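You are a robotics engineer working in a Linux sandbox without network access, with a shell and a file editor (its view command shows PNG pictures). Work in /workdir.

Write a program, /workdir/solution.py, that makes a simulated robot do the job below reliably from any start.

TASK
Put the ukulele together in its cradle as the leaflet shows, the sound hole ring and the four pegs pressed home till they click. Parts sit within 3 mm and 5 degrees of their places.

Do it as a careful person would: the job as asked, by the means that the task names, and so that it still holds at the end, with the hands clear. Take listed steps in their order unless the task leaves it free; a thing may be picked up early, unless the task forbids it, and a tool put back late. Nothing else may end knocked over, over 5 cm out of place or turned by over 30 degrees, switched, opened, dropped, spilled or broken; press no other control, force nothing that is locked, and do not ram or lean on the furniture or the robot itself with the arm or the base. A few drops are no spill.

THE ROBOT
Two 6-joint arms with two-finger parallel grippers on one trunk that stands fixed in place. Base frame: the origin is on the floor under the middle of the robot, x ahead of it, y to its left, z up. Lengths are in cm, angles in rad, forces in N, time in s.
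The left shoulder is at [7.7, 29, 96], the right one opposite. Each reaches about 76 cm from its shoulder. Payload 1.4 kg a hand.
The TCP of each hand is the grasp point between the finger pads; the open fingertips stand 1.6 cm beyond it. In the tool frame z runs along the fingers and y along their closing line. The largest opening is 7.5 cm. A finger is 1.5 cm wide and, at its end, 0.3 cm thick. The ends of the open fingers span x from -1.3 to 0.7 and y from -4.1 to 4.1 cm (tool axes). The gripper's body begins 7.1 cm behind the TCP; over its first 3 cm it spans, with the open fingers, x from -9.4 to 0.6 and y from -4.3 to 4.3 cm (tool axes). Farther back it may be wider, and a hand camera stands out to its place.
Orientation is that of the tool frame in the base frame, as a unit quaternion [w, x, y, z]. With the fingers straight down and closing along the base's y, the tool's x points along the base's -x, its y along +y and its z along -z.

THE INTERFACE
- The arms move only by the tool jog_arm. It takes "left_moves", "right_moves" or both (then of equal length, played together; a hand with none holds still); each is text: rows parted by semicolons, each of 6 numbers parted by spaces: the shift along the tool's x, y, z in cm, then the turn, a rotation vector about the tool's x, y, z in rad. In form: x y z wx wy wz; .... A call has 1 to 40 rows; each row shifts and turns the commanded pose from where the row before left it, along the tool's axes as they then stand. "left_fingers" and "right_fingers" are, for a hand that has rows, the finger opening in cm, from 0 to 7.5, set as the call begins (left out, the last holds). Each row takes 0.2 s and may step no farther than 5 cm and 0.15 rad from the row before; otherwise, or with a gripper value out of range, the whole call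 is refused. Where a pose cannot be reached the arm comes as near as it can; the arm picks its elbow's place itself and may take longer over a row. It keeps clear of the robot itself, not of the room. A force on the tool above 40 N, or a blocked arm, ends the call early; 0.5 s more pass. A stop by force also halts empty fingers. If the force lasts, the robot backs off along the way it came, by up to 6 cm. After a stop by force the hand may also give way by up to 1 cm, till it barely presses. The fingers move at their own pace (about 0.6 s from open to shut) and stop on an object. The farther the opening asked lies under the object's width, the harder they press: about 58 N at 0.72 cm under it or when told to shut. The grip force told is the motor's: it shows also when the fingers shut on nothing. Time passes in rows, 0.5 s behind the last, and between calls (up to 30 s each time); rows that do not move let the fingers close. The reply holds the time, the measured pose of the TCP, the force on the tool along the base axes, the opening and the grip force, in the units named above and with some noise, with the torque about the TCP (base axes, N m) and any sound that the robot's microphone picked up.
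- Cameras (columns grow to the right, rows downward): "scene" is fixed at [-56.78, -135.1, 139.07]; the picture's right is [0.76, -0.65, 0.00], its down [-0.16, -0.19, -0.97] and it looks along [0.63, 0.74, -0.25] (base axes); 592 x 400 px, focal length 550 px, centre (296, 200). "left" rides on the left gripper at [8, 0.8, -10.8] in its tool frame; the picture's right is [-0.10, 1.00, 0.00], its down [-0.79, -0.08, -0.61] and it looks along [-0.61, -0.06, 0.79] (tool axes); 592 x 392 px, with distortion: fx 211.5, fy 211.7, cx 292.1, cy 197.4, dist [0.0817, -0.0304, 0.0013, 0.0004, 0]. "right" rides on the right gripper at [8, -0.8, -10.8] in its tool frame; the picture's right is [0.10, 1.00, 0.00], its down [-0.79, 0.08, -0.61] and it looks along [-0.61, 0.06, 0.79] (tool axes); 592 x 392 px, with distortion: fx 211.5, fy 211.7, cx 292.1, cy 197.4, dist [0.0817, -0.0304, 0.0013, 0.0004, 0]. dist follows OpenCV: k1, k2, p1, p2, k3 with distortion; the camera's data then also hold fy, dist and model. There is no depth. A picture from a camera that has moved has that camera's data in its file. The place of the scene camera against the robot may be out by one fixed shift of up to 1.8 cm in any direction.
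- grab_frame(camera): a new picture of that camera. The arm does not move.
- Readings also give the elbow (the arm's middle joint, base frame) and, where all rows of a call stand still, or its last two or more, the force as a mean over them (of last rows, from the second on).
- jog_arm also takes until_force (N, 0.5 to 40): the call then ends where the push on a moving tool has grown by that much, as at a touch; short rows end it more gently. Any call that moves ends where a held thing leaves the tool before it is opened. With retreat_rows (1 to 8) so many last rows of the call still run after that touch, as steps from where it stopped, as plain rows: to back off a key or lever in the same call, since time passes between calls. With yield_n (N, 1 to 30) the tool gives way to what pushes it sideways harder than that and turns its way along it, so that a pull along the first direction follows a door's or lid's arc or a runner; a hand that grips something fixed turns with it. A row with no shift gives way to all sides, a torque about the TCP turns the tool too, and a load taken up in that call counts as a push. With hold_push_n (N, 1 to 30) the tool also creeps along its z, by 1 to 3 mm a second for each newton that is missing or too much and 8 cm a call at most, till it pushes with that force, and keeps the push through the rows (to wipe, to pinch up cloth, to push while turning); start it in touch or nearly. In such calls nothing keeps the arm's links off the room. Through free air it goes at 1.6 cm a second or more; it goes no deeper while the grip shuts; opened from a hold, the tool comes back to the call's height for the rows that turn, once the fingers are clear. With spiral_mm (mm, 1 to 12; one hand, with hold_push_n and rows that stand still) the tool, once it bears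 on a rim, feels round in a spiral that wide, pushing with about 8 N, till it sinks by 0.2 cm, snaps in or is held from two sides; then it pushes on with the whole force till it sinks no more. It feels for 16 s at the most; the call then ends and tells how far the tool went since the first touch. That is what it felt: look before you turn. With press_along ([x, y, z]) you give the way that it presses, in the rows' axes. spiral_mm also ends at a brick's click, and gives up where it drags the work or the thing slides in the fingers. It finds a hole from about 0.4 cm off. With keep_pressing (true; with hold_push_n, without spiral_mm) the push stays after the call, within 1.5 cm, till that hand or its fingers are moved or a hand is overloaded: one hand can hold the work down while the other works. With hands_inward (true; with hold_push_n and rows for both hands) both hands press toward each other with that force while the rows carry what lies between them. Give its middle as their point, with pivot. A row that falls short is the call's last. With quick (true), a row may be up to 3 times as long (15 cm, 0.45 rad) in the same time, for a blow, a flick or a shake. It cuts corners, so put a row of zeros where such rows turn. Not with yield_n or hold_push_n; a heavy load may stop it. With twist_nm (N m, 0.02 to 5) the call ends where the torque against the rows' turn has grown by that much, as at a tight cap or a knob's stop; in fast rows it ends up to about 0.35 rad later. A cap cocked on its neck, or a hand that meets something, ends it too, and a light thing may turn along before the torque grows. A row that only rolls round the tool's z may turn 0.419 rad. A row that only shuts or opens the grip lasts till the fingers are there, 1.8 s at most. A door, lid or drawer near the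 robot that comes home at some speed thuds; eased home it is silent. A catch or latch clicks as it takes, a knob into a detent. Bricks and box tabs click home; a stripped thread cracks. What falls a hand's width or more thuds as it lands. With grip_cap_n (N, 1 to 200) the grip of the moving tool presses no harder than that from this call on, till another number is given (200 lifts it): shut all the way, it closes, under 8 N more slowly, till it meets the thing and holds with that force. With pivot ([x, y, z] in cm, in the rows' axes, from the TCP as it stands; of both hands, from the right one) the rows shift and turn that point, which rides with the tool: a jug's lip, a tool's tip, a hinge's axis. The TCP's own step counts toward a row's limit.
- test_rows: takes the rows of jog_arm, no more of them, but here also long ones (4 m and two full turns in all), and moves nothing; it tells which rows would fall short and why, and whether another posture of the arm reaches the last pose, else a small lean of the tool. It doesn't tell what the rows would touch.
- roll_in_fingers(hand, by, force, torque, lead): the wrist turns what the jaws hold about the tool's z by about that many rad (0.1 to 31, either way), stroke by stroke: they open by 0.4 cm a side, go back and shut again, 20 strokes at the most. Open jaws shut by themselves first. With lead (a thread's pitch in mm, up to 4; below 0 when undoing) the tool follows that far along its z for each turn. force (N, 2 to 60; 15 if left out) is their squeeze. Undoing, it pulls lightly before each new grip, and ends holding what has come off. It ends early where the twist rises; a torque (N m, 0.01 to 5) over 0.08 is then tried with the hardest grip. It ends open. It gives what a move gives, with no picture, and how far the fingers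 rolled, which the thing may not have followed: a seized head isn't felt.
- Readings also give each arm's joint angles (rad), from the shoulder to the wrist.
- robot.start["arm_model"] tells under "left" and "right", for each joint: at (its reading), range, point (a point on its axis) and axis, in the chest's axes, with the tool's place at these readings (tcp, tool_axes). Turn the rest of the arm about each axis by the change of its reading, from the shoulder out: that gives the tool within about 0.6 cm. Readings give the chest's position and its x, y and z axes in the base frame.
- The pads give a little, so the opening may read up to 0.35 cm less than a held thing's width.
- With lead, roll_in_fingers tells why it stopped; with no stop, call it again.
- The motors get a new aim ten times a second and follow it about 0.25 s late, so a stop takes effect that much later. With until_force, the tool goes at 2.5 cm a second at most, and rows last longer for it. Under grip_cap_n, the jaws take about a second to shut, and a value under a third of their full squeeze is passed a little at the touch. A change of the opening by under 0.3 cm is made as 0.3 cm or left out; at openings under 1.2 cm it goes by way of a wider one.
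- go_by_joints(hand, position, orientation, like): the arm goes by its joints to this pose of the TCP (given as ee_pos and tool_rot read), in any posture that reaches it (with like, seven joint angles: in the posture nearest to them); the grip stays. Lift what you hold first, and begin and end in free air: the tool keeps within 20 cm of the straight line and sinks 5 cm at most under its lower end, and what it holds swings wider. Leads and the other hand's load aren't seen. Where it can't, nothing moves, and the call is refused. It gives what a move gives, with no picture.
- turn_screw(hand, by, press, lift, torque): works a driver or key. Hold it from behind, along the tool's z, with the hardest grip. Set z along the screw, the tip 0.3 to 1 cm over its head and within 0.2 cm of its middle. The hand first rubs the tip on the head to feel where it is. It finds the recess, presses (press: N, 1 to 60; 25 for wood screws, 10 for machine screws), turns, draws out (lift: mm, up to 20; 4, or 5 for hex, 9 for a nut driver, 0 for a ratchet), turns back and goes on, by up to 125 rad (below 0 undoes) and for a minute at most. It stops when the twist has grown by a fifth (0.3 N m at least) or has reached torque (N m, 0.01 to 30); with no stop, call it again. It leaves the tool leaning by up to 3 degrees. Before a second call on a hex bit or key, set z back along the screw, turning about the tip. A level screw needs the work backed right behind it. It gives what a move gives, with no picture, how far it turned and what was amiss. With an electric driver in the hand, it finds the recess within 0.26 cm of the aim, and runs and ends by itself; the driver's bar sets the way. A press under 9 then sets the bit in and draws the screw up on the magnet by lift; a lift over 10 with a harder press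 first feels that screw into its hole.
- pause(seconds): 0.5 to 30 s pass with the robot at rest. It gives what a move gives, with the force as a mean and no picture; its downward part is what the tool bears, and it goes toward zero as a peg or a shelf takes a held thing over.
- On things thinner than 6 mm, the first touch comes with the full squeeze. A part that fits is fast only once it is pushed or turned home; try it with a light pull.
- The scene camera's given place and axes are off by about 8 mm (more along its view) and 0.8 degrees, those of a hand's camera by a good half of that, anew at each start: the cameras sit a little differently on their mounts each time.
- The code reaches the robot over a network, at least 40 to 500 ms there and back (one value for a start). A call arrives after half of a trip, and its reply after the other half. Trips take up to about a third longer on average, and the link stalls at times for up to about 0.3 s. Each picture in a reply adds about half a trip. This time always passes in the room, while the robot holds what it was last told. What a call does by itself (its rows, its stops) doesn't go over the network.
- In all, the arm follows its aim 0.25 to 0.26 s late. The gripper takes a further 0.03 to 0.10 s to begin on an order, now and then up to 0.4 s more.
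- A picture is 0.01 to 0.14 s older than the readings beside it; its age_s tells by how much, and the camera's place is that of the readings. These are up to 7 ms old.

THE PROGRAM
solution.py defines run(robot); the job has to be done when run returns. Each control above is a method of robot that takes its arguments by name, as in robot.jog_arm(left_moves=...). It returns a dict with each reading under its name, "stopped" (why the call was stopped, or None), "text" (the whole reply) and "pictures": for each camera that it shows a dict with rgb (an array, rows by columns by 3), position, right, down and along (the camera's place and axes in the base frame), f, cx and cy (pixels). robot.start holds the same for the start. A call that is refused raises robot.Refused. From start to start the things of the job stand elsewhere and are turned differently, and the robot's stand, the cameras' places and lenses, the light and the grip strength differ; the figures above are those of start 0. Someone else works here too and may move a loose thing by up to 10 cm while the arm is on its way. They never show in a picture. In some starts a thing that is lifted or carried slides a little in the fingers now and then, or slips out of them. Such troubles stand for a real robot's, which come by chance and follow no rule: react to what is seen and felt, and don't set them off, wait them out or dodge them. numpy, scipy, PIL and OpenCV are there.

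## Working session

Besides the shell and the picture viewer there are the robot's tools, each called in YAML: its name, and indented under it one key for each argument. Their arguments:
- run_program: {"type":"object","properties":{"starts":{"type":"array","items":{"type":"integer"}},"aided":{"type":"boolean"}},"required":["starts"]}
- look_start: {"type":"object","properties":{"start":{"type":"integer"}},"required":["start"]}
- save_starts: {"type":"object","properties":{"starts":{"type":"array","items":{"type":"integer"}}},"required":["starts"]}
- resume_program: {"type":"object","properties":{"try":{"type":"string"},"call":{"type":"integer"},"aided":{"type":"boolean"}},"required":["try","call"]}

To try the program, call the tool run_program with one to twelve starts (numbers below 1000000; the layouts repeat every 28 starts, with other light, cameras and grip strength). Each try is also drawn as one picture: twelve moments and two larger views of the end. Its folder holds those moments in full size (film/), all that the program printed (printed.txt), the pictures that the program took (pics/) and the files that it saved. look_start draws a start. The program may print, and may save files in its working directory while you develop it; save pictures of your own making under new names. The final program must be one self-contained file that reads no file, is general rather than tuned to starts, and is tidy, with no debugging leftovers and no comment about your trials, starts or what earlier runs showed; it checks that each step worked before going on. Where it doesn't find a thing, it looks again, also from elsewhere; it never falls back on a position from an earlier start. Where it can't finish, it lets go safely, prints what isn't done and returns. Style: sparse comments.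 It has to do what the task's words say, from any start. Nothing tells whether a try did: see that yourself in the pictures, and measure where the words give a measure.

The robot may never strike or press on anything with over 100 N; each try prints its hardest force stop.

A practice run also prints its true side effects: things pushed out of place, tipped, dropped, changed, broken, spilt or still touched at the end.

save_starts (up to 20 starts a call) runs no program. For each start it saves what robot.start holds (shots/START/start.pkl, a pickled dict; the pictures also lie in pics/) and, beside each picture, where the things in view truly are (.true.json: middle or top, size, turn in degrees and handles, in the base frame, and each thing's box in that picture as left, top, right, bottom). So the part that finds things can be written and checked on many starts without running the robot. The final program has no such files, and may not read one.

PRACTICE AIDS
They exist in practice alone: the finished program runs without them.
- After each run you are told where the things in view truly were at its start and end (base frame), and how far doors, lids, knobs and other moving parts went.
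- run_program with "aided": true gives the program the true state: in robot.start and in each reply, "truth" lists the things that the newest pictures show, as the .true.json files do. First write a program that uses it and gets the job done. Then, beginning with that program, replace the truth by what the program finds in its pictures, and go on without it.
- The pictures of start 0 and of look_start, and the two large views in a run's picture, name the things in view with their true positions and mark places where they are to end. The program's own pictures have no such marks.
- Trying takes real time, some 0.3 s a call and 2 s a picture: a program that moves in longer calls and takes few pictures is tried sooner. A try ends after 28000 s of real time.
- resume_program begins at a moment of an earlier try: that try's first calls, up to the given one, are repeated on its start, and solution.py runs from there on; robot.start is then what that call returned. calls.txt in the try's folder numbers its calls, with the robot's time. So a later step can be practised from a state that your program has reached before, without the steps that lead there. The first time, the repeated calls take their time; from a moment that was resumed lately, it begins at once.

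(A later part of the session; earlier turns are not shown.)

```bash
cd /workdir/dev; sed -i 's/    dr,dl=max(dx-xr,0),max(dx-xl,0) .*/    dr=max(dx-xr,0); dl=max(dx-xl,dr*5.5\/53)/' t15.py; (python t15.py 52 99 0 7 10 11 14 18 22 > /tmp/a.txt &  python t15.py 51 99 1 2 3 4 5 8 12 16 17 21 23 24 > /tmp/b.txt; wait); cat /tmp/a.txt /tmp/b.txt; grep -n "!" ../runs/026_start1/log.txt | head -5; cat ../runs/026_start1/printed.txt
```

```text
load 0.5678927898406982 {'neck': 2244, 'fretboard': 510, 'nut': 136, 'ring': 408, 'bridge': 136, 'saddle': 136, 'peg': 272}
L0 [5 0] ne:R1.7 l38|fr:R1.2 l45|nu:L1.1 l53|ri:L0.2 l22|br:L0.2 l22|sa:L2.4 l30|pe:R0.1 l15|pe:R0.0 l0|pe:R0.2 l22|pe:R0.1 l15|
L7 [5 5] ne:L1.0 l30 t7|fr:L1.3 l15 t7|nu:L0.7 l45|ri:L0.2 l22|br:NONE|sa:L0.5 l38|pe:R0.1 l15|pe:R0.0 l0|pe:R0.4 l22|pe:R0.1 l15|
L10 [5 0] ne:R1.7 l38|fr:R1.2 l45|nu:L1.1 l53|ri:L0.2 l22|br:L2.7 l0>L0.2 l22|sa:L0.3 l30|pe:R0.1 l15|pe:R0.0 l0|pe:R0.2 l22|pe:R0.1 l15|
L11 [5 5] ne:L2.4 l7 t7|fr:L1.3 l15 t7|nu:L0.7 l45|ri:L0.1 l15|br:R3.6 l30>L0.2 l22|sa:L0.2 l22|pe:R0.1 l15|pe:R0.0 l0|pe:R0.4 l22|pe:R0.1 l15|
L14 [10  5] ne:R1.9 l45|fr:L3.1 l30 t7|nu:L0.6 l38|ri:L0.2 l22|br:L0.2 l22|sa:NONE|pe:R0.1 l15|pe:R0.0 l0|pe:R1.0 l22|pe:R0.3 l15|
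L18 [ 5 -5] ne:R1.5 l30|fr:R0.7 l45|nu:L2.7 l15>R0.0 l7|ri:L0.3 l30|br:L4.7 l7e>L0.2 l22|sa:NONE|pe:R0.1 l15|pe:R0.0 l0|pe:R0.2 l22|pe:R0.1 l15|
L22 [10  0] ne:R1.7 l38|fr:R1.6 l45|nu:L1.1 l53|ri:L0.3 l30|br:L1.3 l30|sa:L5.5 l53e>L0.3 l30|pe:R0.1 l15|pe:R0.0 l0|pe:R0.4 l22|pe:R0.1 l15|
load 0.5217280387878418 {'neck': 2244, 'fretboard': 510, 'nut': 136, 'ring': 408, 'bridge': 136, 'saddle': 136, 'peg': 272}
L1 [0 0] ne:L0.9 l30 t7|fr:R0.7 l45|nu:L1.1 l53|ri:L0.2 l22|br:L0.1 l15|sa:NONE|pe:R0.1 l15|pe:R0.0 l0|pe:R0.2 l22|pe:R0.1 l15|
L2 [0 0] ne:L0.9 l30 t7|fr:R0.7 l45|nu:L1.1 l53|ri:L0.1 l15|br:R3.0 l15>L0.1 l15|sa:L0.2 l22|pe:R0.1 l15|pe:R0.0 l0|pe:R0.2 l22|pe:R0.1 l15|
L3 [ 0 -5] ne:R1.4 l22|fr:R0.5 l38|nu:L2.6 l7>R0.0 l7|ri:L0.2 l22|br:L1.3 l45|sa:L0.2 l22|pe:R0.1 l0|pe:R0.0 l0|pe:R0.2 l22|pe:R0.1 l15|
L4 [0 5] ne:L0.6 l38|fr:L0.6 l22|nu:L0.7 l45|ri:L0.1 l15|br:L0.1 l15|sa:L1.3 l45|pe:R0.1 l15|pe:R0.0 l0|pe:R0.2 l22|pe:R0.1 l15|
L5 [ 0 10] ne:L0.3 l22|fr:L0.2 l15|nu:L0.4 l30|ri:L0.2 l22|br:L0.0 l7|sa:L0.7 l45|pe:R0.1 l15|pe:R0.0 l0|pe:R0.6 l22|pe:R0.5 l22|
L8 [0 5] ne:L0.6 l38|fr:L0.6 l22|nu:L0.7 l45|ri:L0.1 l15|br:L0.1 l15|sa:L6.1 l53e>L0.1 l15|pe:R0.1 l15|pe:R0.0 l0|pe:R0.2 l22|pe:R0.1 l15|
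L12 [  0 -10] ne:R1.1 l30|fr:R0.3 l30|nu:L2.6 l7>R0.0 l7|ri:L0.3 l30|br:L0.7 l38|sa:L0.4 l30|pe:R0.2 l0|pe:R0.0 l0|pe:R0.2 l22|pe:R0.1 l15|
L16 [  0 -10] ne:R1.4 l15|fr:R0.3 l30|nu:L2.6 l7>R0.0 l7|ri:L0.3 l30|br:L3.1 l45e|sa:L0.5 l38|pe:R0.2 l0|pe:R0.0 l0|pe:R0.2 l22|pe:R0.1 l15|
L17 [ 0 10] ne:L1.7 l0|fr:L0.2 l15|nu:L0.4 l30|ri:L0.0 l7|br:L0.0 l7|sa:L0.2 l22|pe:R0.1 l15|pe:R0.0 l0|pe:R0.6 l22|pe:R0.5 l22|
L21 [0 5] ne:L0.6 l38|fr:L0.6 l22|nu:L0.7 l45|ri:L0.2 l22|br:L2.7 l7e|sa:L0.6 l15|pe:R0.1 l15|pe:R0.0 l0|pe:R0.2 l22|pe:R0.1 l15|
L23 [  0 -10] ne:R1.9 l15|fr:R0.3 l30|nu:L2.7 l7>R0.0 l7|ri:L0.3 l30|br:L0.2 l22|sa:L2.0 l45e|pe:R0.2 l0|pe:R0.0 l0|pe:R0.2 l22|pe:R0.1 l15|
L24 [0 0] ne:L0.9 l30 t7|fr:R0.7 l45|nu:L1.1 l53|ri:L0.1 l15|br:R3.0 l15>L0.1 l15|sa:L2.1 l0e|pe:R0.1 l15|pe:R0.0 l0|pe:R0.2 l22|pe:R0.1 l15|
```

```bash
cd /workdir/dev; cat src/a_base.py src/d_arm.py; cat run_a.py; cat build.py
```

```text
"""Assembles the ukulele kit.

Lengths are in cm. The world frame is the work board's: its origin lies on the board under the
middle of the body, x points away from the robot, y to the body's tail, z up.
"""
import collections
import itertools

import cv2
import numpy as np
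from scipy.spatial import ConvexHull, cKDTree
from scipy.spatial.transform import Rotation

DEG = np.pi / 180
X, Y, Z = np.eye(3)


def rot(vector):
    return Rotation.from_rotvec(vector).as_matrix()


def rotvec(matrix):
    return Rotation.from_matrix(matrix).as_rotvec()


def pose(place=(0, 0, 0), turn=None):
    T = np.eye(4)
    T[:3, 3] = place
    if turn is not None:
        T[:3, :3] = turn
    return T


def inv(T):
    return pose(-T[:3, :3].T @ T[:3, 3], T[:3, :3].T)


def step(d):
    return pose(d[:3], rot(d[3:]))


def gap(A, B):
    """The shift and turn, in A's axes, that lead from pose A to pose B."""
    D = inv(A) @ B
    return np.r_[D[:3, 3], rotvec(D[:3, :3])]


def apply(T, points):
    return np.asarray(points, float) @ T[:3, :3].T + T[:3, 3]


def backed(T, distance):
    return T @ pose(-distance * Z)


def moved(T, by):
    return pose(by) @ T


def norm(vectors):
    return np.linalg.norm(vectors, axis=-1)


def unit(vectors):
    return vectors / (norm(vectors)[..., None] + 1e-12)


def spread(shift, turn):
    """Covariance of a pose from deviations in cm and degrees."""
    return np.diag(np.r_[np.broadcast_to(shift, 3), np.broadcast_to(turn, 3) * DEG] ** 2)


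LOG = open('log.txt', 'w') if __name__ != 'S' else None #DEV
def log(*a): #DEV
    if LOG: print(*[np.array2string(np.asarray(x), precision=2, suppress_small=True, max_line_width=200, floatmode='fixed') if isinstance(x, (float, np.ndarray, np.floating)) else x for x in a], file=LOG, flush=True) #DEV
# ---------------------------------------------------------------- arms

LINKS, ELBOW_SET, TOOL = np.array([26.39, 25.22, 7.38]), .2407, np.array([4.4, 0, 16.63])
LIMITS = np.array([(-2.583, 3.019), (-1.535, 2.059), (ELBOW_SET, 3.054), (-1.535, 1.535), (.035, 3.106), (-2.059, 2.059)])
STIFFNESS = np.array([8000, 8000, 8000, 1000, 1000, 1000])  # N cm per rad
FRICTION = np.array([5.5, 12, 4.5, 4, 4.5, 5]) / 1000  # rad by which a joint trails its command
PLAY = np.array([1.2, 1.5, 2, 4.5, 4.5, 3]) / 1000
SWIVEL, BACKLASH = np.eye(6)[0], .0027
SIDES = dict(left=1, right=-1)


class Trouble(Exception):
    """A step went wrong; the job looks anew and tries again."""


def shoulder(side):
    return np.array([6, 30 * side, 95.98])


def forward(side, q):
    swivel, pitch = rot(-side * q[0] * Z), np.cumsum(q[1:4]) - (0, ELBOW_SET, 0)
    wrist = shoulder(side) + swivel @ (2 + LINKS @ np.sin(pitch), 0, LINKS @ np.cos(pitch))
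    R = swivel @ rot(pitch[2] * Y) @ rot(-side * (q[4] - np.pi / 2) * X) @ rot(-side * q[5] * Z)
    return pose(wrist + R @ TOOL, R)


def backward(side, T):
    """Joint angles for one or many tool poses; the elbow is straight where a pose is too far."""
    R = T[..., :3, :3]
    x, y, z = np.moveaxis(T[..., :3, 3] - R @ TOOL - shoulder(side), -1, 0)
    swivel = np.arctan2(y, x)
    c, s = np.cos(swivel)[..., None], np.sin(swivel)[..., None]
    out, across = c * R[..., 0, :] + s * R[..., 1, :], c * R[..., 1, :] - s * R[..., 0, :]
    pitch = (np.arctan2(out[..., 2], R[..., 2, 2]) + np.pi / 2) % (2 * np.pi) - np.pi / 2
    r, z = np.hypot(x, y) - 2 - LINKS[2] * np.sin(pitch), z - LINKS[2] * np.cos(pitch)
    a, b = LINKS[:2]
    bend = np.arccos(np.clip((r * r + z * z - a * a - b * b) / (2 * a * b), -1, 1))
    lift = np.arctan2(r, z) - np.arctan2(b * np.sin(bend), a + b * np.cos(bend))
    return np.stack([-side * swivel, lift, bend + ELBOW_SET, pitch - lift - bend - ELBOW_SET,
                     np.pi / 2 + side * np.arcsin(np.clip(across[..., 2], -1, 1)),
                     -side * np.arctan2(across[..., 0], across[..., 1])], -1)


def leeway(q):
    """How far, in rad, the nearest joint is from its limit; the elbow has to stay a little bent."""
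    return np.minimum(q - LIMITS[:, 0] - (0, 0, .2, 0, 0, 0), LIMITS[:, 1] - q).min(-1)


def jacobian(function, x):
    T = function(x)
    return np.array([gap(T, function(x + 1e-5 * e)) for e in np.eye(len(x))]).T / 1e-5


def leaning(heading, lean):
    """The tool's turn with the camera behind the fingers, which lean forward from straight down."""
    return rot(heading * Z) @ rot(-lean * Y) @ np.diag([-1., 1, -1])


def camera_pose(picture):
    axes = Rotation.from_matrix(np.array([picture['right'], picture['down'], picture['along']]).T)
    return pose(picture['position'], axes.as_matrix())


def eased(count):
    return (1 - np.cos(np.arange(1, count + 1) * np.pi / count)) / 2


class Arm:
    """One arm. Its true pose is the read one plus errors that are learnt from every picture:
    the base's place, joint offsets, the tool's seat, the swivel's backlash and the joints' momentary play.

    `aim` holds the joint angles that the present command would give in free air.
    """

    def __init__(self, robot, name):
        self.robot, self.name, self.side = robot, name, SIDES[name]
        self.errors = np.r_[-59, -13, -74.9, np.zeros(19)]
        self.cov = np.diag(np.r_[10, 10, .6, .02, .02, .02, .07, .05, .05, [.1] * 3, [.008] * 3, .001, PLAY] ** 2)
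        self.swivel = self.slack = 0
        self.read(robot.start)
        self.aim, self.lead, self.held, self.heard = self.q, np.zeros(6), None, ''
        self.mount = inv(forward(self.side, self.q - BACKLASH * self.slack * SWIVEL)) @ camera_pose(robot.start['pictures'][name])

    def read(self, reply):
        self.opening = reply[self.name + '_opening']
        q = np.delete(reply[self.name + '_joint angles'], 2)
        J = jacobian(lambda q: pose(forward(self.side, q)[:3, 3]), q)[:3]
        q += J.T @ np.linalg.solve(J @ J.T + 200 * np.eye(3), reply[self.name + '_ee_pos'] - forward(self.side, q)[:3, 3])
        self.slack = np.clip(self.slack - (q[0] - self.swivel) / max(BACKLASH + self.errors[15], .0005), -1, 1)
        self.swivel, self.q = q[0], q + BACKLASH * self.slack * SWIVEL

    def offsets(self, errors):
        return errors[3:9] + errors[15] * self.slack * SWIVEL + errors[16:]

    def pose_at(self, q, errors=None):
        e = self.errors if errors is None else errors
        return moved(forward(self.side, q + self.offsets(e)) @ step(e[9:15]), e[:3])

    @property
    def T(self):
        return self.pose_at(self.q)

    def joints(self, T):
        T = T @ inv(step(self.errors[9:15]))
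        T[..., :3, 3] -= self.errors[:3]
        q = backward(self.side, T)
        return np.where(q[..., 2:3] > ELBOW_SET, q - self.offsets(self.errors), q)

    def doubt(self):
        H = jacobian(lambda e: self.pose_at(self.q, e), self.errors)
        return H, H @ self.cov @ H.T

    def learn(self, T, cov):
        self.errors[16:] = 0
        H, before = self.doubt()
        before = before + spread(.003, .01)
        for _ in range(4):
            self.errors = self.errors + self.cov @ H.T @ np.linalg.solve(before, gap(self.T, T))
        after = self.cov - self.cov @ H.T @ np.linalg.solve(before + cov + spread(.05, .1), H @ self.cov)
        self.cov[:16, :16] = after[:16, :16]

    def send(self, commands, opening, rest, **options):
        poses = [forward(self.side, commands[0])]
        for a, b in zip(commands, commands[1:]):
            d = gap(forward(self.side, a), forward(self.side, b))
            poses += [forward(self.side, c) for c in np.linspace(a, b, 2 + int(max(norm(d[:3]) / 4, norm(d[3:]) / .13)))[1:]]
        rows = [gap(A, B) for A, B in zip(poses, poses[1:])] + [np.zeros(6)] * rest
        fingers = {} if opening is None else {self.name + '_fingers': float(np.clip(opening, 0, 7.5))}
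        for k in range(0, len(rows), 40):
            text = ';'.join(' '.join('%.5f' % n for n in row) for row in rows[k:k + 40])
            reply = self.robot.jog_arm(**{self.name + '_moves': text}, **fingers, **options)
            self.read(reply)
            self.heard += reply['text'].lower()
            self.force, self.pinch = reply[self.name + '_contact_force'], reply[self.name + '_finger_force'] #DEV
            [log('    !', l) for l in reply['text'].split('\n') if not l.strip().startswith(('left_', 'right_', 'time_s', 'chest', 'left joints allow', 'right joints allow', 'stops so far', 'head pan', 'truth'))] #DEV
            if reply['stopped'] or 'as far as the arm can' in reply['text']:
                self.aim, self.lead = self.q, np.zeros(6)
                raise Trouble('the %s arm was stopped: %s' % (self.name, reply['stopped'] or 'out of reach'))

    def drive(self, path, opening=None, rest=1, loaded=False):
        """Follows joint angles, leading each joint by its friction."""
        start, commands = self.q, [self.aim + self.lead]
        before = self.aim, self.lead #DEV
        for q in path:
            self.lead = np.clip(self.lead + 3 * (q - self.aim), -FRICTION, FRICTION)
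            self.aim = q
            commands.append(q + self.lead)
        self.send(commands, opening, rest)
        TRACE.append((self.name, loaded, start, *before, self.aim, self.lead, self.q)) #DEV
        if not loaded:
            moved = ((self.q - start) * np.sign(self.lead) > .002) & (abs(self.lead) > .9 * FRICTION)
            self.lead = np.where(moved, self.lead, np.clip(self.lead + self.aim - self.q, -FRICTION, FRICTION))
            self.aim = self.q

    def swing(self, q, opening=None):
        d = gap(self.T, self.pose_at(q))
        count = 2 + int(max(norm(d[:3]) / 2.5, norm(d[3:]) / .085, abs(q - self.q).max() / .085))
        self.drive(self.aim + eased(count)[:, None] * (q - self.aim), opening, rest=2)

    def line(self, T, pace=1., opening=None, loaded=False):
        start = self.pose_at(self.aim)
        d = gap(start, T)
        count = 1 + int(max(norm(d[:3]) / pace, norm(d[3:]) / (.05 * pace)))
        path = self.joints(np.array([start @ step(share * d) for share in eased(count)]))
        if leeway(path[-1]) < -.15:
            raise Trouble('a pose is out of reach of the %s arm' % self.name)
        self.drive(path, opening, loaded=loaded)

    def miss(self, T, points, way):
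        """How far points of the tool are from where pose T wants them; less counts along the way."""
        off = apply(self.T, points) - apply(T, points)
        return max(norm(off - .7 * np.outer(off @ way, way)).max(), 4 * norm(gap(T, self.T)[3:]))

    def settle(self, T, points, way, tolerance, tries=8):
        for k in range(tries):
            if self.miss(T, points, way) < tolerance * (1 + k / tries):
                return
            self.line(T)

    def grip(self, opening):
        self.drive([], opening, rest=2, loaded=True)

    def squeeze(self, newtons):
        self.send([self.aim + self.lead], None, 2, grip_cap_n=newtons)
        log('squeeze', newtons, self.opening, self.pinch) #DEV

    def short_of(self, T, points, way):
        return np.mean((apply(T, points) - apply(self.T, points)) @ way)

    def advance(self, T, points, way, beyond=0., stride=.25, steer_till=-9., patience=.9):
        """Goes along the way to pose T in small steps, steering sideways until it is `steer_till` short.

        Ends `beyond` past T, or where the tool has stood still while its command went on by `patience`.
        Returns whether it was held back.
        """
        mark, stalled = self.short_of(T, points, way), 0
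        while True:
            left = self.short_of(T, points, way)
            log('  adv', left, stalled, (apply(self.T, points) - apply(moved(T, -left * way), points)).ravel(), gap(T, self.T)[3:] / DEG, truth(self.held)) #DEV
            if left < mark - .12:
                mark, stalled = left, 0
            if left < .04 - beyond or stalled > patience:
                return stalled > patience
            onward = min(stride, max(left + beyond, .15))
            stalled += onward
            here, ahead = self.joints(np.array([moved(T, -d * way) for d in (left, left - onward)]))
            self.drive([self.aim + ahead - here + .8 * (here - self.q) * (left > steer_till)], loaded=True)

    def press(self, T, point, way, limit, beyond=.3, stride=.4, sway=0.):
        """Pushes a point of the tool along the way till it is `beyond` pose T, clicks or meets `limit` N.

        What the tool falls short of each step turns into force. The soft joints are commanded ahead by what
        that force bends them, so the push stays straight. `sway` rocks the tool about the point when it sticks.
        """
        line = lambda left, tilt=0 * Z: moved(T, -left * way) @ pose(point, rot(T[:3, :3].T @ tilt)) @ pose(-point)
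        left, force, self.heard = self.short_of(T, point[None], way), 0, ''
        offset, side = self.q - self.joints(line(left)), unit(np.cross(way, (1, 1, 0)))
        while force < limit and left > -beyond and not self.clicked():
            J = jacobian(lambda q: pose(apply(self.pose_at(q), point)), self.q)[:3]
            bend = J.T @ way / STIFFNESS
            tilts = [sway * rot(a * way) @ side for a in np.arange(9) * np.pi / 4 if sway and force > 2.5] + [0 * Z]
            self.drive(self.joints(np.array([line(left - stride, tilt) for tilt in tilts])) + offset + force * bend, loaded=True)
            before, left = left, self.short_of(T, point[None], way)
            force = max(force + (stride - before + left) / (way @ J @ bend), 0)
            log('  press', force, left, apply(self.T, point) - apply(line(left), point), T[:3, :3] @ gap(T, self.T)[3:] / DEG, np.array(self.force), truth(self.held)) #DEV
        return self.clicked()

    def clicked(self):
        return 'snap' in self.heard or 'click' in self.heard

    def relax(self):
        while abs(self.aim - self.q).max() > .04:
            self.drive(np.linspace(self.aim, self.q, 4)[1:], loaded=True)
        self.drive([self.q])
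TRACE = [] #DEV
TRUTH = {} #DEV
def truth(part): #DEV
    t = sorted([t for t in TRUTH.get('now', []) if part and t['name'].endswith(part.name)], key=lambda t: -t['centre'][2])[:1] + [t for t in TRUTH.get('now', []) if t['name'].endswith(TRUTH.get('also', ('?',)))] #DEV
    return ' '.join('T%s y%s t%s' % (t['centre'], t['yaw'], t['tilt']) for t in t) #DEV
def run(robot):
    import traceback,pickle,os,time
    class Count:
        n=0; start=robot.start; Refused=robot.Refused; pics=0
        def __getattr__(s,k):
            def f(**a):
                Count.n+=1; Count.pics+=k=='grab_frame'; r=getattr(robot,k)(**a)
                if r.get('truth'): TRUTH['now']=r['truth']['things'] if isinstance(r['truth'],dict) else r['truth']
                return r
            return f
    t0=time.time(); cfg=eval(open('/workdir/dev/cfg.txt').read()).get(int(os.getcwd().split('start')[-1]),{})
    def save(k):
        pickle.dump(dict(n=Count.n,k=k,arms=[{a:v for a,v in vars(x).items() if a not in('robot','held')} for x in job.arms],
            parts=[dict({a:v for a,v in vars(p).items() if a not in('shape','seat','riders')},seat=p.seat and job.seats.index(p.seat),riders=[job.parts.index(r) for r in p.riders]) for p in job.parts+[job.body]]),open('ck%d.pkl'%k,'wb'))
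        log('CHECKPOINT',k,'call',Count.n,'pics',Count.pics,'t',int(time.time()-t0),'backlash',np.array([1e3*(BACKLASH+a.errors[15]) for a in job.arms]))
    if cfg.get('ck'):
        d=pickle.load(open(cfg['ck'],'rb')); Count.n=d['n']; Arm.__init__=lambda s,r,n:vars(s).update(d['arms'][n=='right'],robot=r,held=None)
    job=Job(Count()); k0=0
    try:
        if cfg.get('ck'):
            k0=d['k']
            for p,v in zip(job.parts+[job.body],d['parts']): vars(p).update(v,seat=None if v['seat'] is None else job.seats[v['seat']],riders=[job.parts[r] for r in v['riders']])
            exec(cfg.get('code',''),globals(),locals())
        else:
            job.begin()
            for p in job.parts: job.find(p)
            save(0)
        for k,seat in list(enumerate(job.seats))[k0:]:
            if k not in cfg.get('only',range(10)): continue
            part=max((p for p in job.parts if p.name==seat.kind and not p.seat),key=lambda p:-p.T[0,3])
            job.fit_part(part,seat); save(k+1)
    except Exception: print(traceback.format_exc()[-400:])
    pickle.dump(TRACE,open('trace.pkl','wb'))
import re,glob,sys,types
def source(upto=None,strip=True):
    fs=[f for f in sorted(glob.glob('/workdir/dev/src/*.py')) if upto is None or f.split('/')[-1][0]<=upto]
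    s='\n\n'.join(open(f).read() for f in fs)
    return re.sub(r'\bv\((-?[\d.]+)\)',r'\1',s) if strip else s
def module(upto=None):
    m=types.ModuleType('S'); s=source(upto); open('/workdir/dev/_all.py','w').write(s); exec(compile(s,'/workdir/dev/_all.py','exec'),m.__dict__); return m
if __name__=='__main__':
    s=source()
    if '--final' in sys.argv: sys.argv.remove('--final'); s=re.sub(r'\n{4,}','\n\n\n',''.join(l for l in s.splitlines(True) if '#DEV' not in l)).rstrip()+'\n'
    if len(sys.argv)>1: s+='\n\n'+'\n'.join(open(f).read() for f in sys.argv[1:])
    open('/workdir/solution.py','w').write(s); compile(s,'s','exec')
```

```bash
cd /workdir/dev; cat src/f_parts.py src/g_space.py
```

```text
# ---------------------------------------------------------------- the kit

PADS = np.array([0, 0, 1.2])
HALF_TURNS = [pose(turn=rot(np.pi * axis)) for axis in (0 * Z, Z, X, Y)]
RESTING = {kind: [rot(angle * DEG * X) for angle in dict(neck=[5], nut=[0, 90], saddle=[0, 90]).get(kind, [0])] for kind in SHAPES}
HOLDERS = dict(neck=[pose((-16.5, -17.95, NECK_DEPTH))], fretboard=[pose((-18, 19.41, .8))], nut=[pose((-3.5, 20.5, .75))],
               saddle=[pose((4, 20.5, .75))], peg=[pose((x, -44.4, 1.6), rot(np.pi / 2 * Z)) for x in PEG_RESTS])
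SYMMETRIES = dict(ring=[pose(turn=rot(a * DEG * Z)) for a in range(0, 360, 15)], peg=HALF_TURNS[::2], nut=HALF_TURNS[:2], saddle=HALF_TURNS[:2])


class Part(Thing):
    def __init__(self, kind):
        super().__init__(kind, SHAPES[kind])
        self.found, self.flat, self.seat, self.not_at = False, False, None, []
        self.middle = (self.shape.low + self.shape.high) / 2

    def doubt(self, shift, turn, upright=True):
        """Covariance of the pose from deviations about the part's middle, in the axes it is given in or its own."""
        R = self.T[:3, :3].T if upright else np.eye(3)
        A = np.block([[R, np.cross(np.eye(3), self.middle) @ R], [np.zeros((3, 3)), R]])
        return A @ spread(shift, turn) @ A.T

    def loosen(self, shift, turn):
        """Allows for a move; a part that lies flat can only slide."""
        freedom = .08 if self.flat else 1
        self.cov = self.cov + self.doubt((shift, shift, shift * freedom), (turn * freedom, turn * freedom, turn))

    def expect(self, watched):
        """Allows for what the part may have done since the last picture."""
        if self.riding:
            A = np.block([[self.T[:3, :3].T, self.T[:3, :3].T @ np.cross(np.eye(3), PADS - self.T[:3, 3])], [np.zeros((3, 3)), self.T[:3, :3].T]])
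            self.cov = self.cov + A @ spread((.1, .03, .1), (.7, 4, .7)) @ A.T
        elif self.seat:
            yaw = np.clip(gap(self.seat.T, self.T)[5], -2.5 * DEG, 2.5 * DEG)
            self.move_to(self.seat.T @ pose(turn=rot(yaw * Z)))
            self.cov = spread((.04, .08, .03), (.15, .6, 2 if watched else .4))
        else:
            self.loosen(*((.1, 1.) if watched else (.02, .2)))

    def floor(self):
        """The height of the board, the table or the body, if all of the part is over one of them."""
        x, y, _ = apply(self.T, self.shape.points).T
        if (abs(x) < 8).all() and (abs(y) < 12).all():
            return TOP
        over = (abs(x + 6.5) < 16) & (abs(y + 14) < 40)
        return 0 if over.all() else None if over.any() else TABLE_Z

    def kept_out(self):
        x, y, _ = apply(self.T, self.middle)
        return any(x0 < x < x1 and y0 < y < y1 for x0, x1, y0, y1, _ in KEEP_OUT)


class Seat:
    """Where a part belongs on its carrier. It goes in along `way` and engages `entry` cm before it is home;
    it may be let go `short` of that. `probes` are the points of the part that have to meet."""

    def __init__(self, kind, carrier, T, entry, short, probes, way=-Z):
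        self.kind, self.carrier, self.local, self.entry, self.short = kind, carrier, T, entry, short
        self.probes, self.local_way, self.clicked = np.array(probes, float), way, False

    @property
    def T(self):
        return self.carrier.T @ self.local

    @property
    def way(self):
        return self.T[:3, :3] @ self.local_way


def seats_of(body, neck, bridge):
    """In the leaflet's order."""
    seats = [Seat('neck', body, pose((0, -12, TOP)), NECK_DEPTH, .3, [(0, 0, -NECK_DEPTH), (0, 1.5, -NECK_DEPTH)]),
             Seat('fretboard', neck, pose(), .52, .28, [(0, y, 0) for y in NECK_PINS]),
             Seat('nut', neck, pose((0, np.mean(GROOVE), -.32)), .84, .25, [(-1.8, 0, 0), (1.8, 0, 0)]),
             Seat('ring', body, pose((0, SOUND_HOLE_Y, TOP)), .78, .6, [(0, 0, -.78)]),
             Seat('bridge', body, pose((0, BRIDGE_PIN[1], TOP)), .52, .28, [(-BRIDGE_PIN[0], 0, 0), (BRIDGE_PIN[0], 0, 0)]),
             Seat('saddle', bridge, pose((0, -.51, .3)), .5, .28, [(-2.2, 0, 0), (2.2, 0, 0)])]
    for k in (0, 2, 1, 3):
        T = pose((0, PEG_HOLES[k], PEG_HOLE_Z)) @ HALF_TURNS[k % 2] @ pose((4.38 - HEAD_HALF) * X)
        seats.append(Seat('peg', neck, T, 4.38, .9, [(0, 0, 0)], X))
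    return seats


class Grasps:
    """Poses of the tool in a part's axes, with the part's width between the pads, a cost,
    the part's axis that points up, and whether the grasp serves to fit the part."""

    def __init__(self, kind):
        self.rows = []
        getattr(self, kind)()
        self.T, self.width, self.cost, self.up, self.final = map(np.array, zip(*self.rows))

    def add(self, centre, closing, width, height, bite, cost=0., tilts=(0,), tilt_cost=0., up=Z, final=True, watch=None):
        """Grasps across a section of the part; the fingers end `bite` below its top, lean about
        their closing line and may be tilted about the part's length."""
        pad = np.array([(x, 0, z) for z in np.linspace(-1, 1.5, 26) for x in np.linspace(-.6 - .86 * (1.5 - z), .6, 15)])
        for y, tilt, lean in itertools.product((closing, -closing), sorted({s * t for t in tilts for s in (-1, 1)}), np.arange(-60, 61, 7.5)):
            B = np.array([np.cross(up, y), y, -up]).T @ rot(tilt * DEG * X)
            c, s, turned = np.cos(tilt * DEG), abs(np.sin(tilt * DEG)), pad @ rot(lean * DEG * Y).T
            depth = turned[:, 2] - turned[:, 2].max() + bite
            shift = (-turned[(depth > 0) & (depth < height), 0].mean(), 0, (width * s - height * c) / 2 + bite - turned[:, 2].max())
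            T = pose(centre + B @ shift, B @ rot(lean * DEG * Y))
            unseen = watch is not None and T[:3, 0] @ watch < 0
            self.rows.append((T, width * c + height * s, cost + tilt_cost * abs(tilt) + (lean / 55) ** 2 + 1.2 * unseen, up, final))

    def neck(self):
        for y in (-2, -3, -4.5, -6, -9, -12):
            self.add((0, y, -.35), X, 4.4 + .044 * y, .7, 1.2, .25 * abs(y + 2), (0, 7, 14, 21, 28, 35), .06, watch=Y)

    def fretboard(self):
        for y in (-2.5, -5, -7.5, -10, -12.5):
            self.add((0, y, .26), X, 4.38 + .046 * y, .52, .48, .1 * abs(y + 7.5), (0, 7), .08)

    def strip(self, length, thickness, bite):
        self.add((0, 0, .55), Y, thickness, 1.1, bite)
        self.add((0, 0, .55), X, length, 1.1, .6, 1.)
        for up in (Y, -Y):
            self.add((0, 0, .55), X, length, thickness, thickness - .02, 1., up=up, final=False)

    def nut(self):
        self.strip(3.6, .51, .45)

    def saddle(self):
        self.strip(4.4, .3, .55)

    def ring(self):
        for a in range(0, 180, 15):
            self.add((0, 0, .16), rot(a * DEG * Z)[0], 5.6, .32, .6)

    def bridge(self):
        self.add((0, 0, .4), Y, 2.18, .8, .62)
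        self.add((0, 0, .4), X, 6.8, .8, .62, 2.)
        for x in (-1.6, 1.6):
            self.add((x, 0, .4), Y, 2.18, .8, .62, .6)

    def peg(self):
        self.add((-6.3, 0, 0), Y, 1.9, .64, .62)
        self.add((-3.1, 0, 0), Y, .65, .65, .62, .5, (0, 12, 24, 36), .02, final=False)


GRASPS = {kind: Grasps(kind) for kind in SHAPES if kind != 'body'}
# ---------------------------------------------------------------- room to move

CELL, CORNER, GRID = .1, np.array([-45, -80]), (750, 1350)
MARGINS = (.1, .2, .4, .8)
# The leaflet, and the leads that lie on either side of the board: x, y and height.
KEEP_OUT = ((15.5, 19, -34, 9, 4), (19, 30, -34, 9, 25), (-1.2, 30, 29.7, 55, .4), (-1.2, 30, -80, -57.6, .4))


def cells(points):
    i, j = np.moveaxis(((points[..., :2] - CORNER) / CELL).astype(int), -1, 0)
    return np.clip(i, 0, GRID[0] - 1), np.clip(j, 0, GRID[1] - 1)


def stamp(heights, shape, T):
    corners = apply(T, shape.points)
    (i0, i1), (j0, j1) = cells(np.array([corners.min(0) - .3, corners.max(0) + .5]))
    plan = np.stack(np.meshgrid(np.arange(i0, i1), np.arange(j0, j1), indexing='ij'), -1)
    eye = corners.mean(0) + 300 * Z
    rays = np.c_[(plan.reshape(-1, 2) + .5) * CELL + CORNER - eye[:2], np.full(plan.size // 2, -300.)]
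    depth = shape.cast(apply(inv(T), eye), rays @ T[:3, :3])[0].reshape(plan.shape[:2])
    heights[i0:i1, j0:j1] = np.maximum(heights[i0:i1, j0:j1], eye[2] - 300 * depth)


def fixed_heights():
    heights = np.full(GRID, TABLE_Z, np.float32)
    for x0, x1, y0, y1, z in ((-22.5, 9.5, -54, 26, 0), *KEEP_OUT):
        (i0, i1), (j0, j1) = cells(np.array([(x0, y0), (x1, y1)]))
        heights[i0:i1 + 1, j0:j1 + 1] = z
    for name, shape in [*FIXTURES.items(), ('body', SHAPES['body'])]:
        if name not in ('table', 'board'):
            stamp(heights, shape, np.eye(4))
    return heights


def hand_points():
    """Points on the fingertips and on the rest of the hand; the fourth number is the side that they open to."""
    def finger(levels):
        for z, side in itertools.product(levels, (-1, 1)):
            back, thick = (np.interp(z, (-5.5, -1.13, 1.49), values) for values in ((-6.25, -2.84, -.58), (2.56, .73, .26)))
            yield from ((x, side * y, z, side) for x in np.linspace(back, .62, 3 if z > -2 else 4) for y in (0, thick))

    carriers = [(x, side * 3.3, z, side) for x in (-9, -6, -3, .9) for z in (-6, -9) for side in (-1, 1)]
    palm = [(x, y, z, 0) for x in (-9.4, -4, .9) for y in (-4.7, -1.6, 1.6, 4.7) for z in (-7, -10)]
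    camera = [(x, y, z, 0) for x, z in ((4, -11), (7, -10), (9, -9.8), (10.4, -11.4), (10, -13)) for y in (-2, 0, 2)]
    return np.array(list(finger((1.49, .9, .1)))), np.array([*finger((-1.13, -2.5, -4, -5.5)), *carriers, *palm, *camera])


FIXED_HEIGHTS = fixed_heights()
TIPS, HULL = hand_points()


class Space:
    """The heights of all that is in the way, widened by several margins."""

    def __init__(self, placed):
        self.heights = FIXED_HEIGHTS.copy()
        for shape, T in placed:
            stamp(self.heights, shape, T)
        widened = lambda r: cv2.dilate(self.heights, np.ones((2 * round(r / CELL) + 1,) * 2, np.uint8))
        self.fine = [widened(r) - .04 for r in MARGINS]
        self.coarse = [widened(3 * r) + 1.5 * r for r in MARGINS]

    @staticmethod
    def clear(maps, points):
        """How many of the margins each set of points keeps."""
        where = cells(points)
        return sum((points[..., 2] > m[where]).all(-1) for m in maps)

    def room(self, arm, T, opening, load=np.zeros((0, 3))):
        place = lambda p: p @ np.swapaxes(T[:, :3, :3], 1, 2) + T[:, None, :3, 3]
        opened = lambda p: place(p[:, :3] + np.multiply.outer(opening * np.ones(len(T)) / 2, np.outer(p[:, 3], Y)))
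        wrist = place(-TOOL[None])
        ahead = unit((wrist - shoulder(arm.side) - arm.errors[:3]) * (1, 1, 0))
        ahead = unit(np.cross(np.cross(T[:, None, :3, 2], ahead), T[:, None, :3, 2]))
        motors = [wrist + reach * ahead + 4 * d for reach in (0, 6) for d in (-Z, X, -X, Y, -Y)]
        return np.minimum(self.clear(self.fine, np.concatenate([opened(TIPS), place(load)], 1)),
                          self.clear(self.coarse, np.concatenate([opened(HULL), *motors], 1)))


# ---------------------------------------------------------------- planning

GAP, HOVER = .6, 5.5
CRAMPED = np.array([np.inf, 2.2, 1, .3, 0])
Route = collections.namedtuple('Route', 'cost arm grasp target')


def opening_for(width, gap=GAP):
    return np.minimum(width + 2 * gap, 7.5)


def strain(arm, poses, checks=()):
    """Cost of holding each of many stacks of tool poses; infinite out of reach or in collision."""
    slack = np.min([leeway(arm.joints(T)) for T in poses], 0)
    cost = np.where(slack > .02, 14 * np.maximum(.35 - slack, 0) ** 2, np.inf)
    for space, T, opening in checks:
        able = np.isfinite(cost)
        cost[able] += CRAMPED[space.room(arm, T[able], np.broadcast_to(opening, cost.shape)[able])] / len(checks)
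    return cost


def strain_lying(arm, grasps, chosen, T, space=None):
    """Cost of the chosen grasps on a part that lies at T (one pose or many)."""
    tool = T[..., None, :, :] @ grasps.T[chosen]
    checks = [(space, backed(tool, d), opening_for(grasps.width[chosen])) for d in ((0, 1.2) if space else ())]
    return strain(arm, [tool, backed(tool, HOVER), moved(tool, 2.5 * Z)], checks)


def strain_seated(arm, seat, space):
    """For each grasp, the least cost of fitting the part with it, and the part's turn in the seat for that."""
    grasps, turns = GRASPS[seat.kind], np.array(SYMMETRIES.get(seat.kind, [np.eye(4)]))
    tool = (seat.T @ turns)[:, None] @ grasps.T
    ends = [moved(tool, -d * seat.way) for d in (seat.short, seat.entry + 1)]
    opening = opening_for(grasps.width, .35)
    cost = strain(arm, [tool, ends[1], backed(ends[0], 3)], [(space, T, opening) for T in ends])
    cost[:, ~grasps.final] = np.inf
    return cost.min(0), turns[cost.argmin(0)]


def free_spots(part, space):
    """Poses in which the part can be put down on the board, and what it costs that they are cramped."""
    turn = RESTING[part.name][0]
    points = (part.shape.points - part.middle) @ turn.T
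    height = -points[:, 2].min()
    spots = np.array([pose((x, y, height), rot(a * DEG * Z) @ turn) @ pose(-part.middle)
                      for x in np.arange(-20, -4, 3) for y in np.arange(-40, 23, 3) for a in range(0, 360, 30)])
    points = part.shape.points[::1 + len(points) // 150] @ np.swapaxes(spots[:, :3, :3], 1, 2) + spots[:, None, :3, 3]
    on_board = (abs(points[..., :2] - (-6.5, -14)) < (15, 39)).all((1, 2))
    room = space.clear(space.coarse, points + 1.25 * Z) * (space.clear(space.fine, points + .1 * Z) == 4) * on_board
    return spots[room > 0], CRAMPED[room[room > 0]] / 2


def plan(arms, part, seat, now, then, avoid):
    """The best next move of a part: into its seat, or to a spot on the board from which that is easier.

    `now` is the space for this move, `then` the one in which the part will be fitted.
    """
    grasps = GRASPS[part.name]
    upright = np.flatnonzero(grasps.up @ part.T[2, :3] > .6)
    take, fit, routes = {}, {}, [Route(np.inf, None, None, None)]
    for arm in arms:
        take[arm] = np.full(len(grasps.T), np.inf)
        take[arm][upright] = (grasps.cost + avoid(arm))[upright] + strain_lying(arm, grasps, upright, part.T, now)
        fit[arm], turns = strain_seated(arm, seat, then)
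        direct = take[arm] + fit[arm]
        if then is not now:
            direct[upright] += strain_lying(arm, grasps, upright, part.T, then) - strain_lying(arm, grasps, upright, part.T, now).clip(0, 99)
        k = direct.argmin()
        routes.append(Route(direct[k], arm, k, (seat, turns[k])))
        fit[arm] = fit[arm] + grasps.cost + np.where(grasps.up[:, 2] > .6, 0, np.inf)
    best = min(routes, key=lambda route: route.cost)
    if best.cost < 3.5:
        return best

    def leg(costs, spots, space=None):
        table = np.full((len(spots), len(arms), len(grasps.T)), np.inf)
        for k, arm in enumerate(arms):
            chosen = np.argsort(costs[arm])[:60]
            table[:, k, chosen] = costs[arm][chosen] + strain_lying(arm, grasps, chosen, spots, space)
        return table.reshape(len(spots), len(arms) * len(grasps.T))

    spots, extra = free_spots(part, then)
    extra = extra + 2.5 + .004 * norm(apply(part.T, part.middle) - spots[:, :3, :3] @ part.middle - spots[:, :3, 3])
    first = np.argsort(extra + leg(take, spots).min(1) + leg(fit, spots).min(1))[:80]
    put, total = leg(take, spots[first], now), extra[first] + leg(fit, spots[first], then).min(1)
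    for spot, costs, rest in zip(spots[first], put, total):
        k, grasp = divmod(costs.argmin(), len(grasps.T))
        routes.append(Route(costs.min() + rest, arms[k], grasp, spot))
    return min(routes, key=lambda route: route.cost)
```

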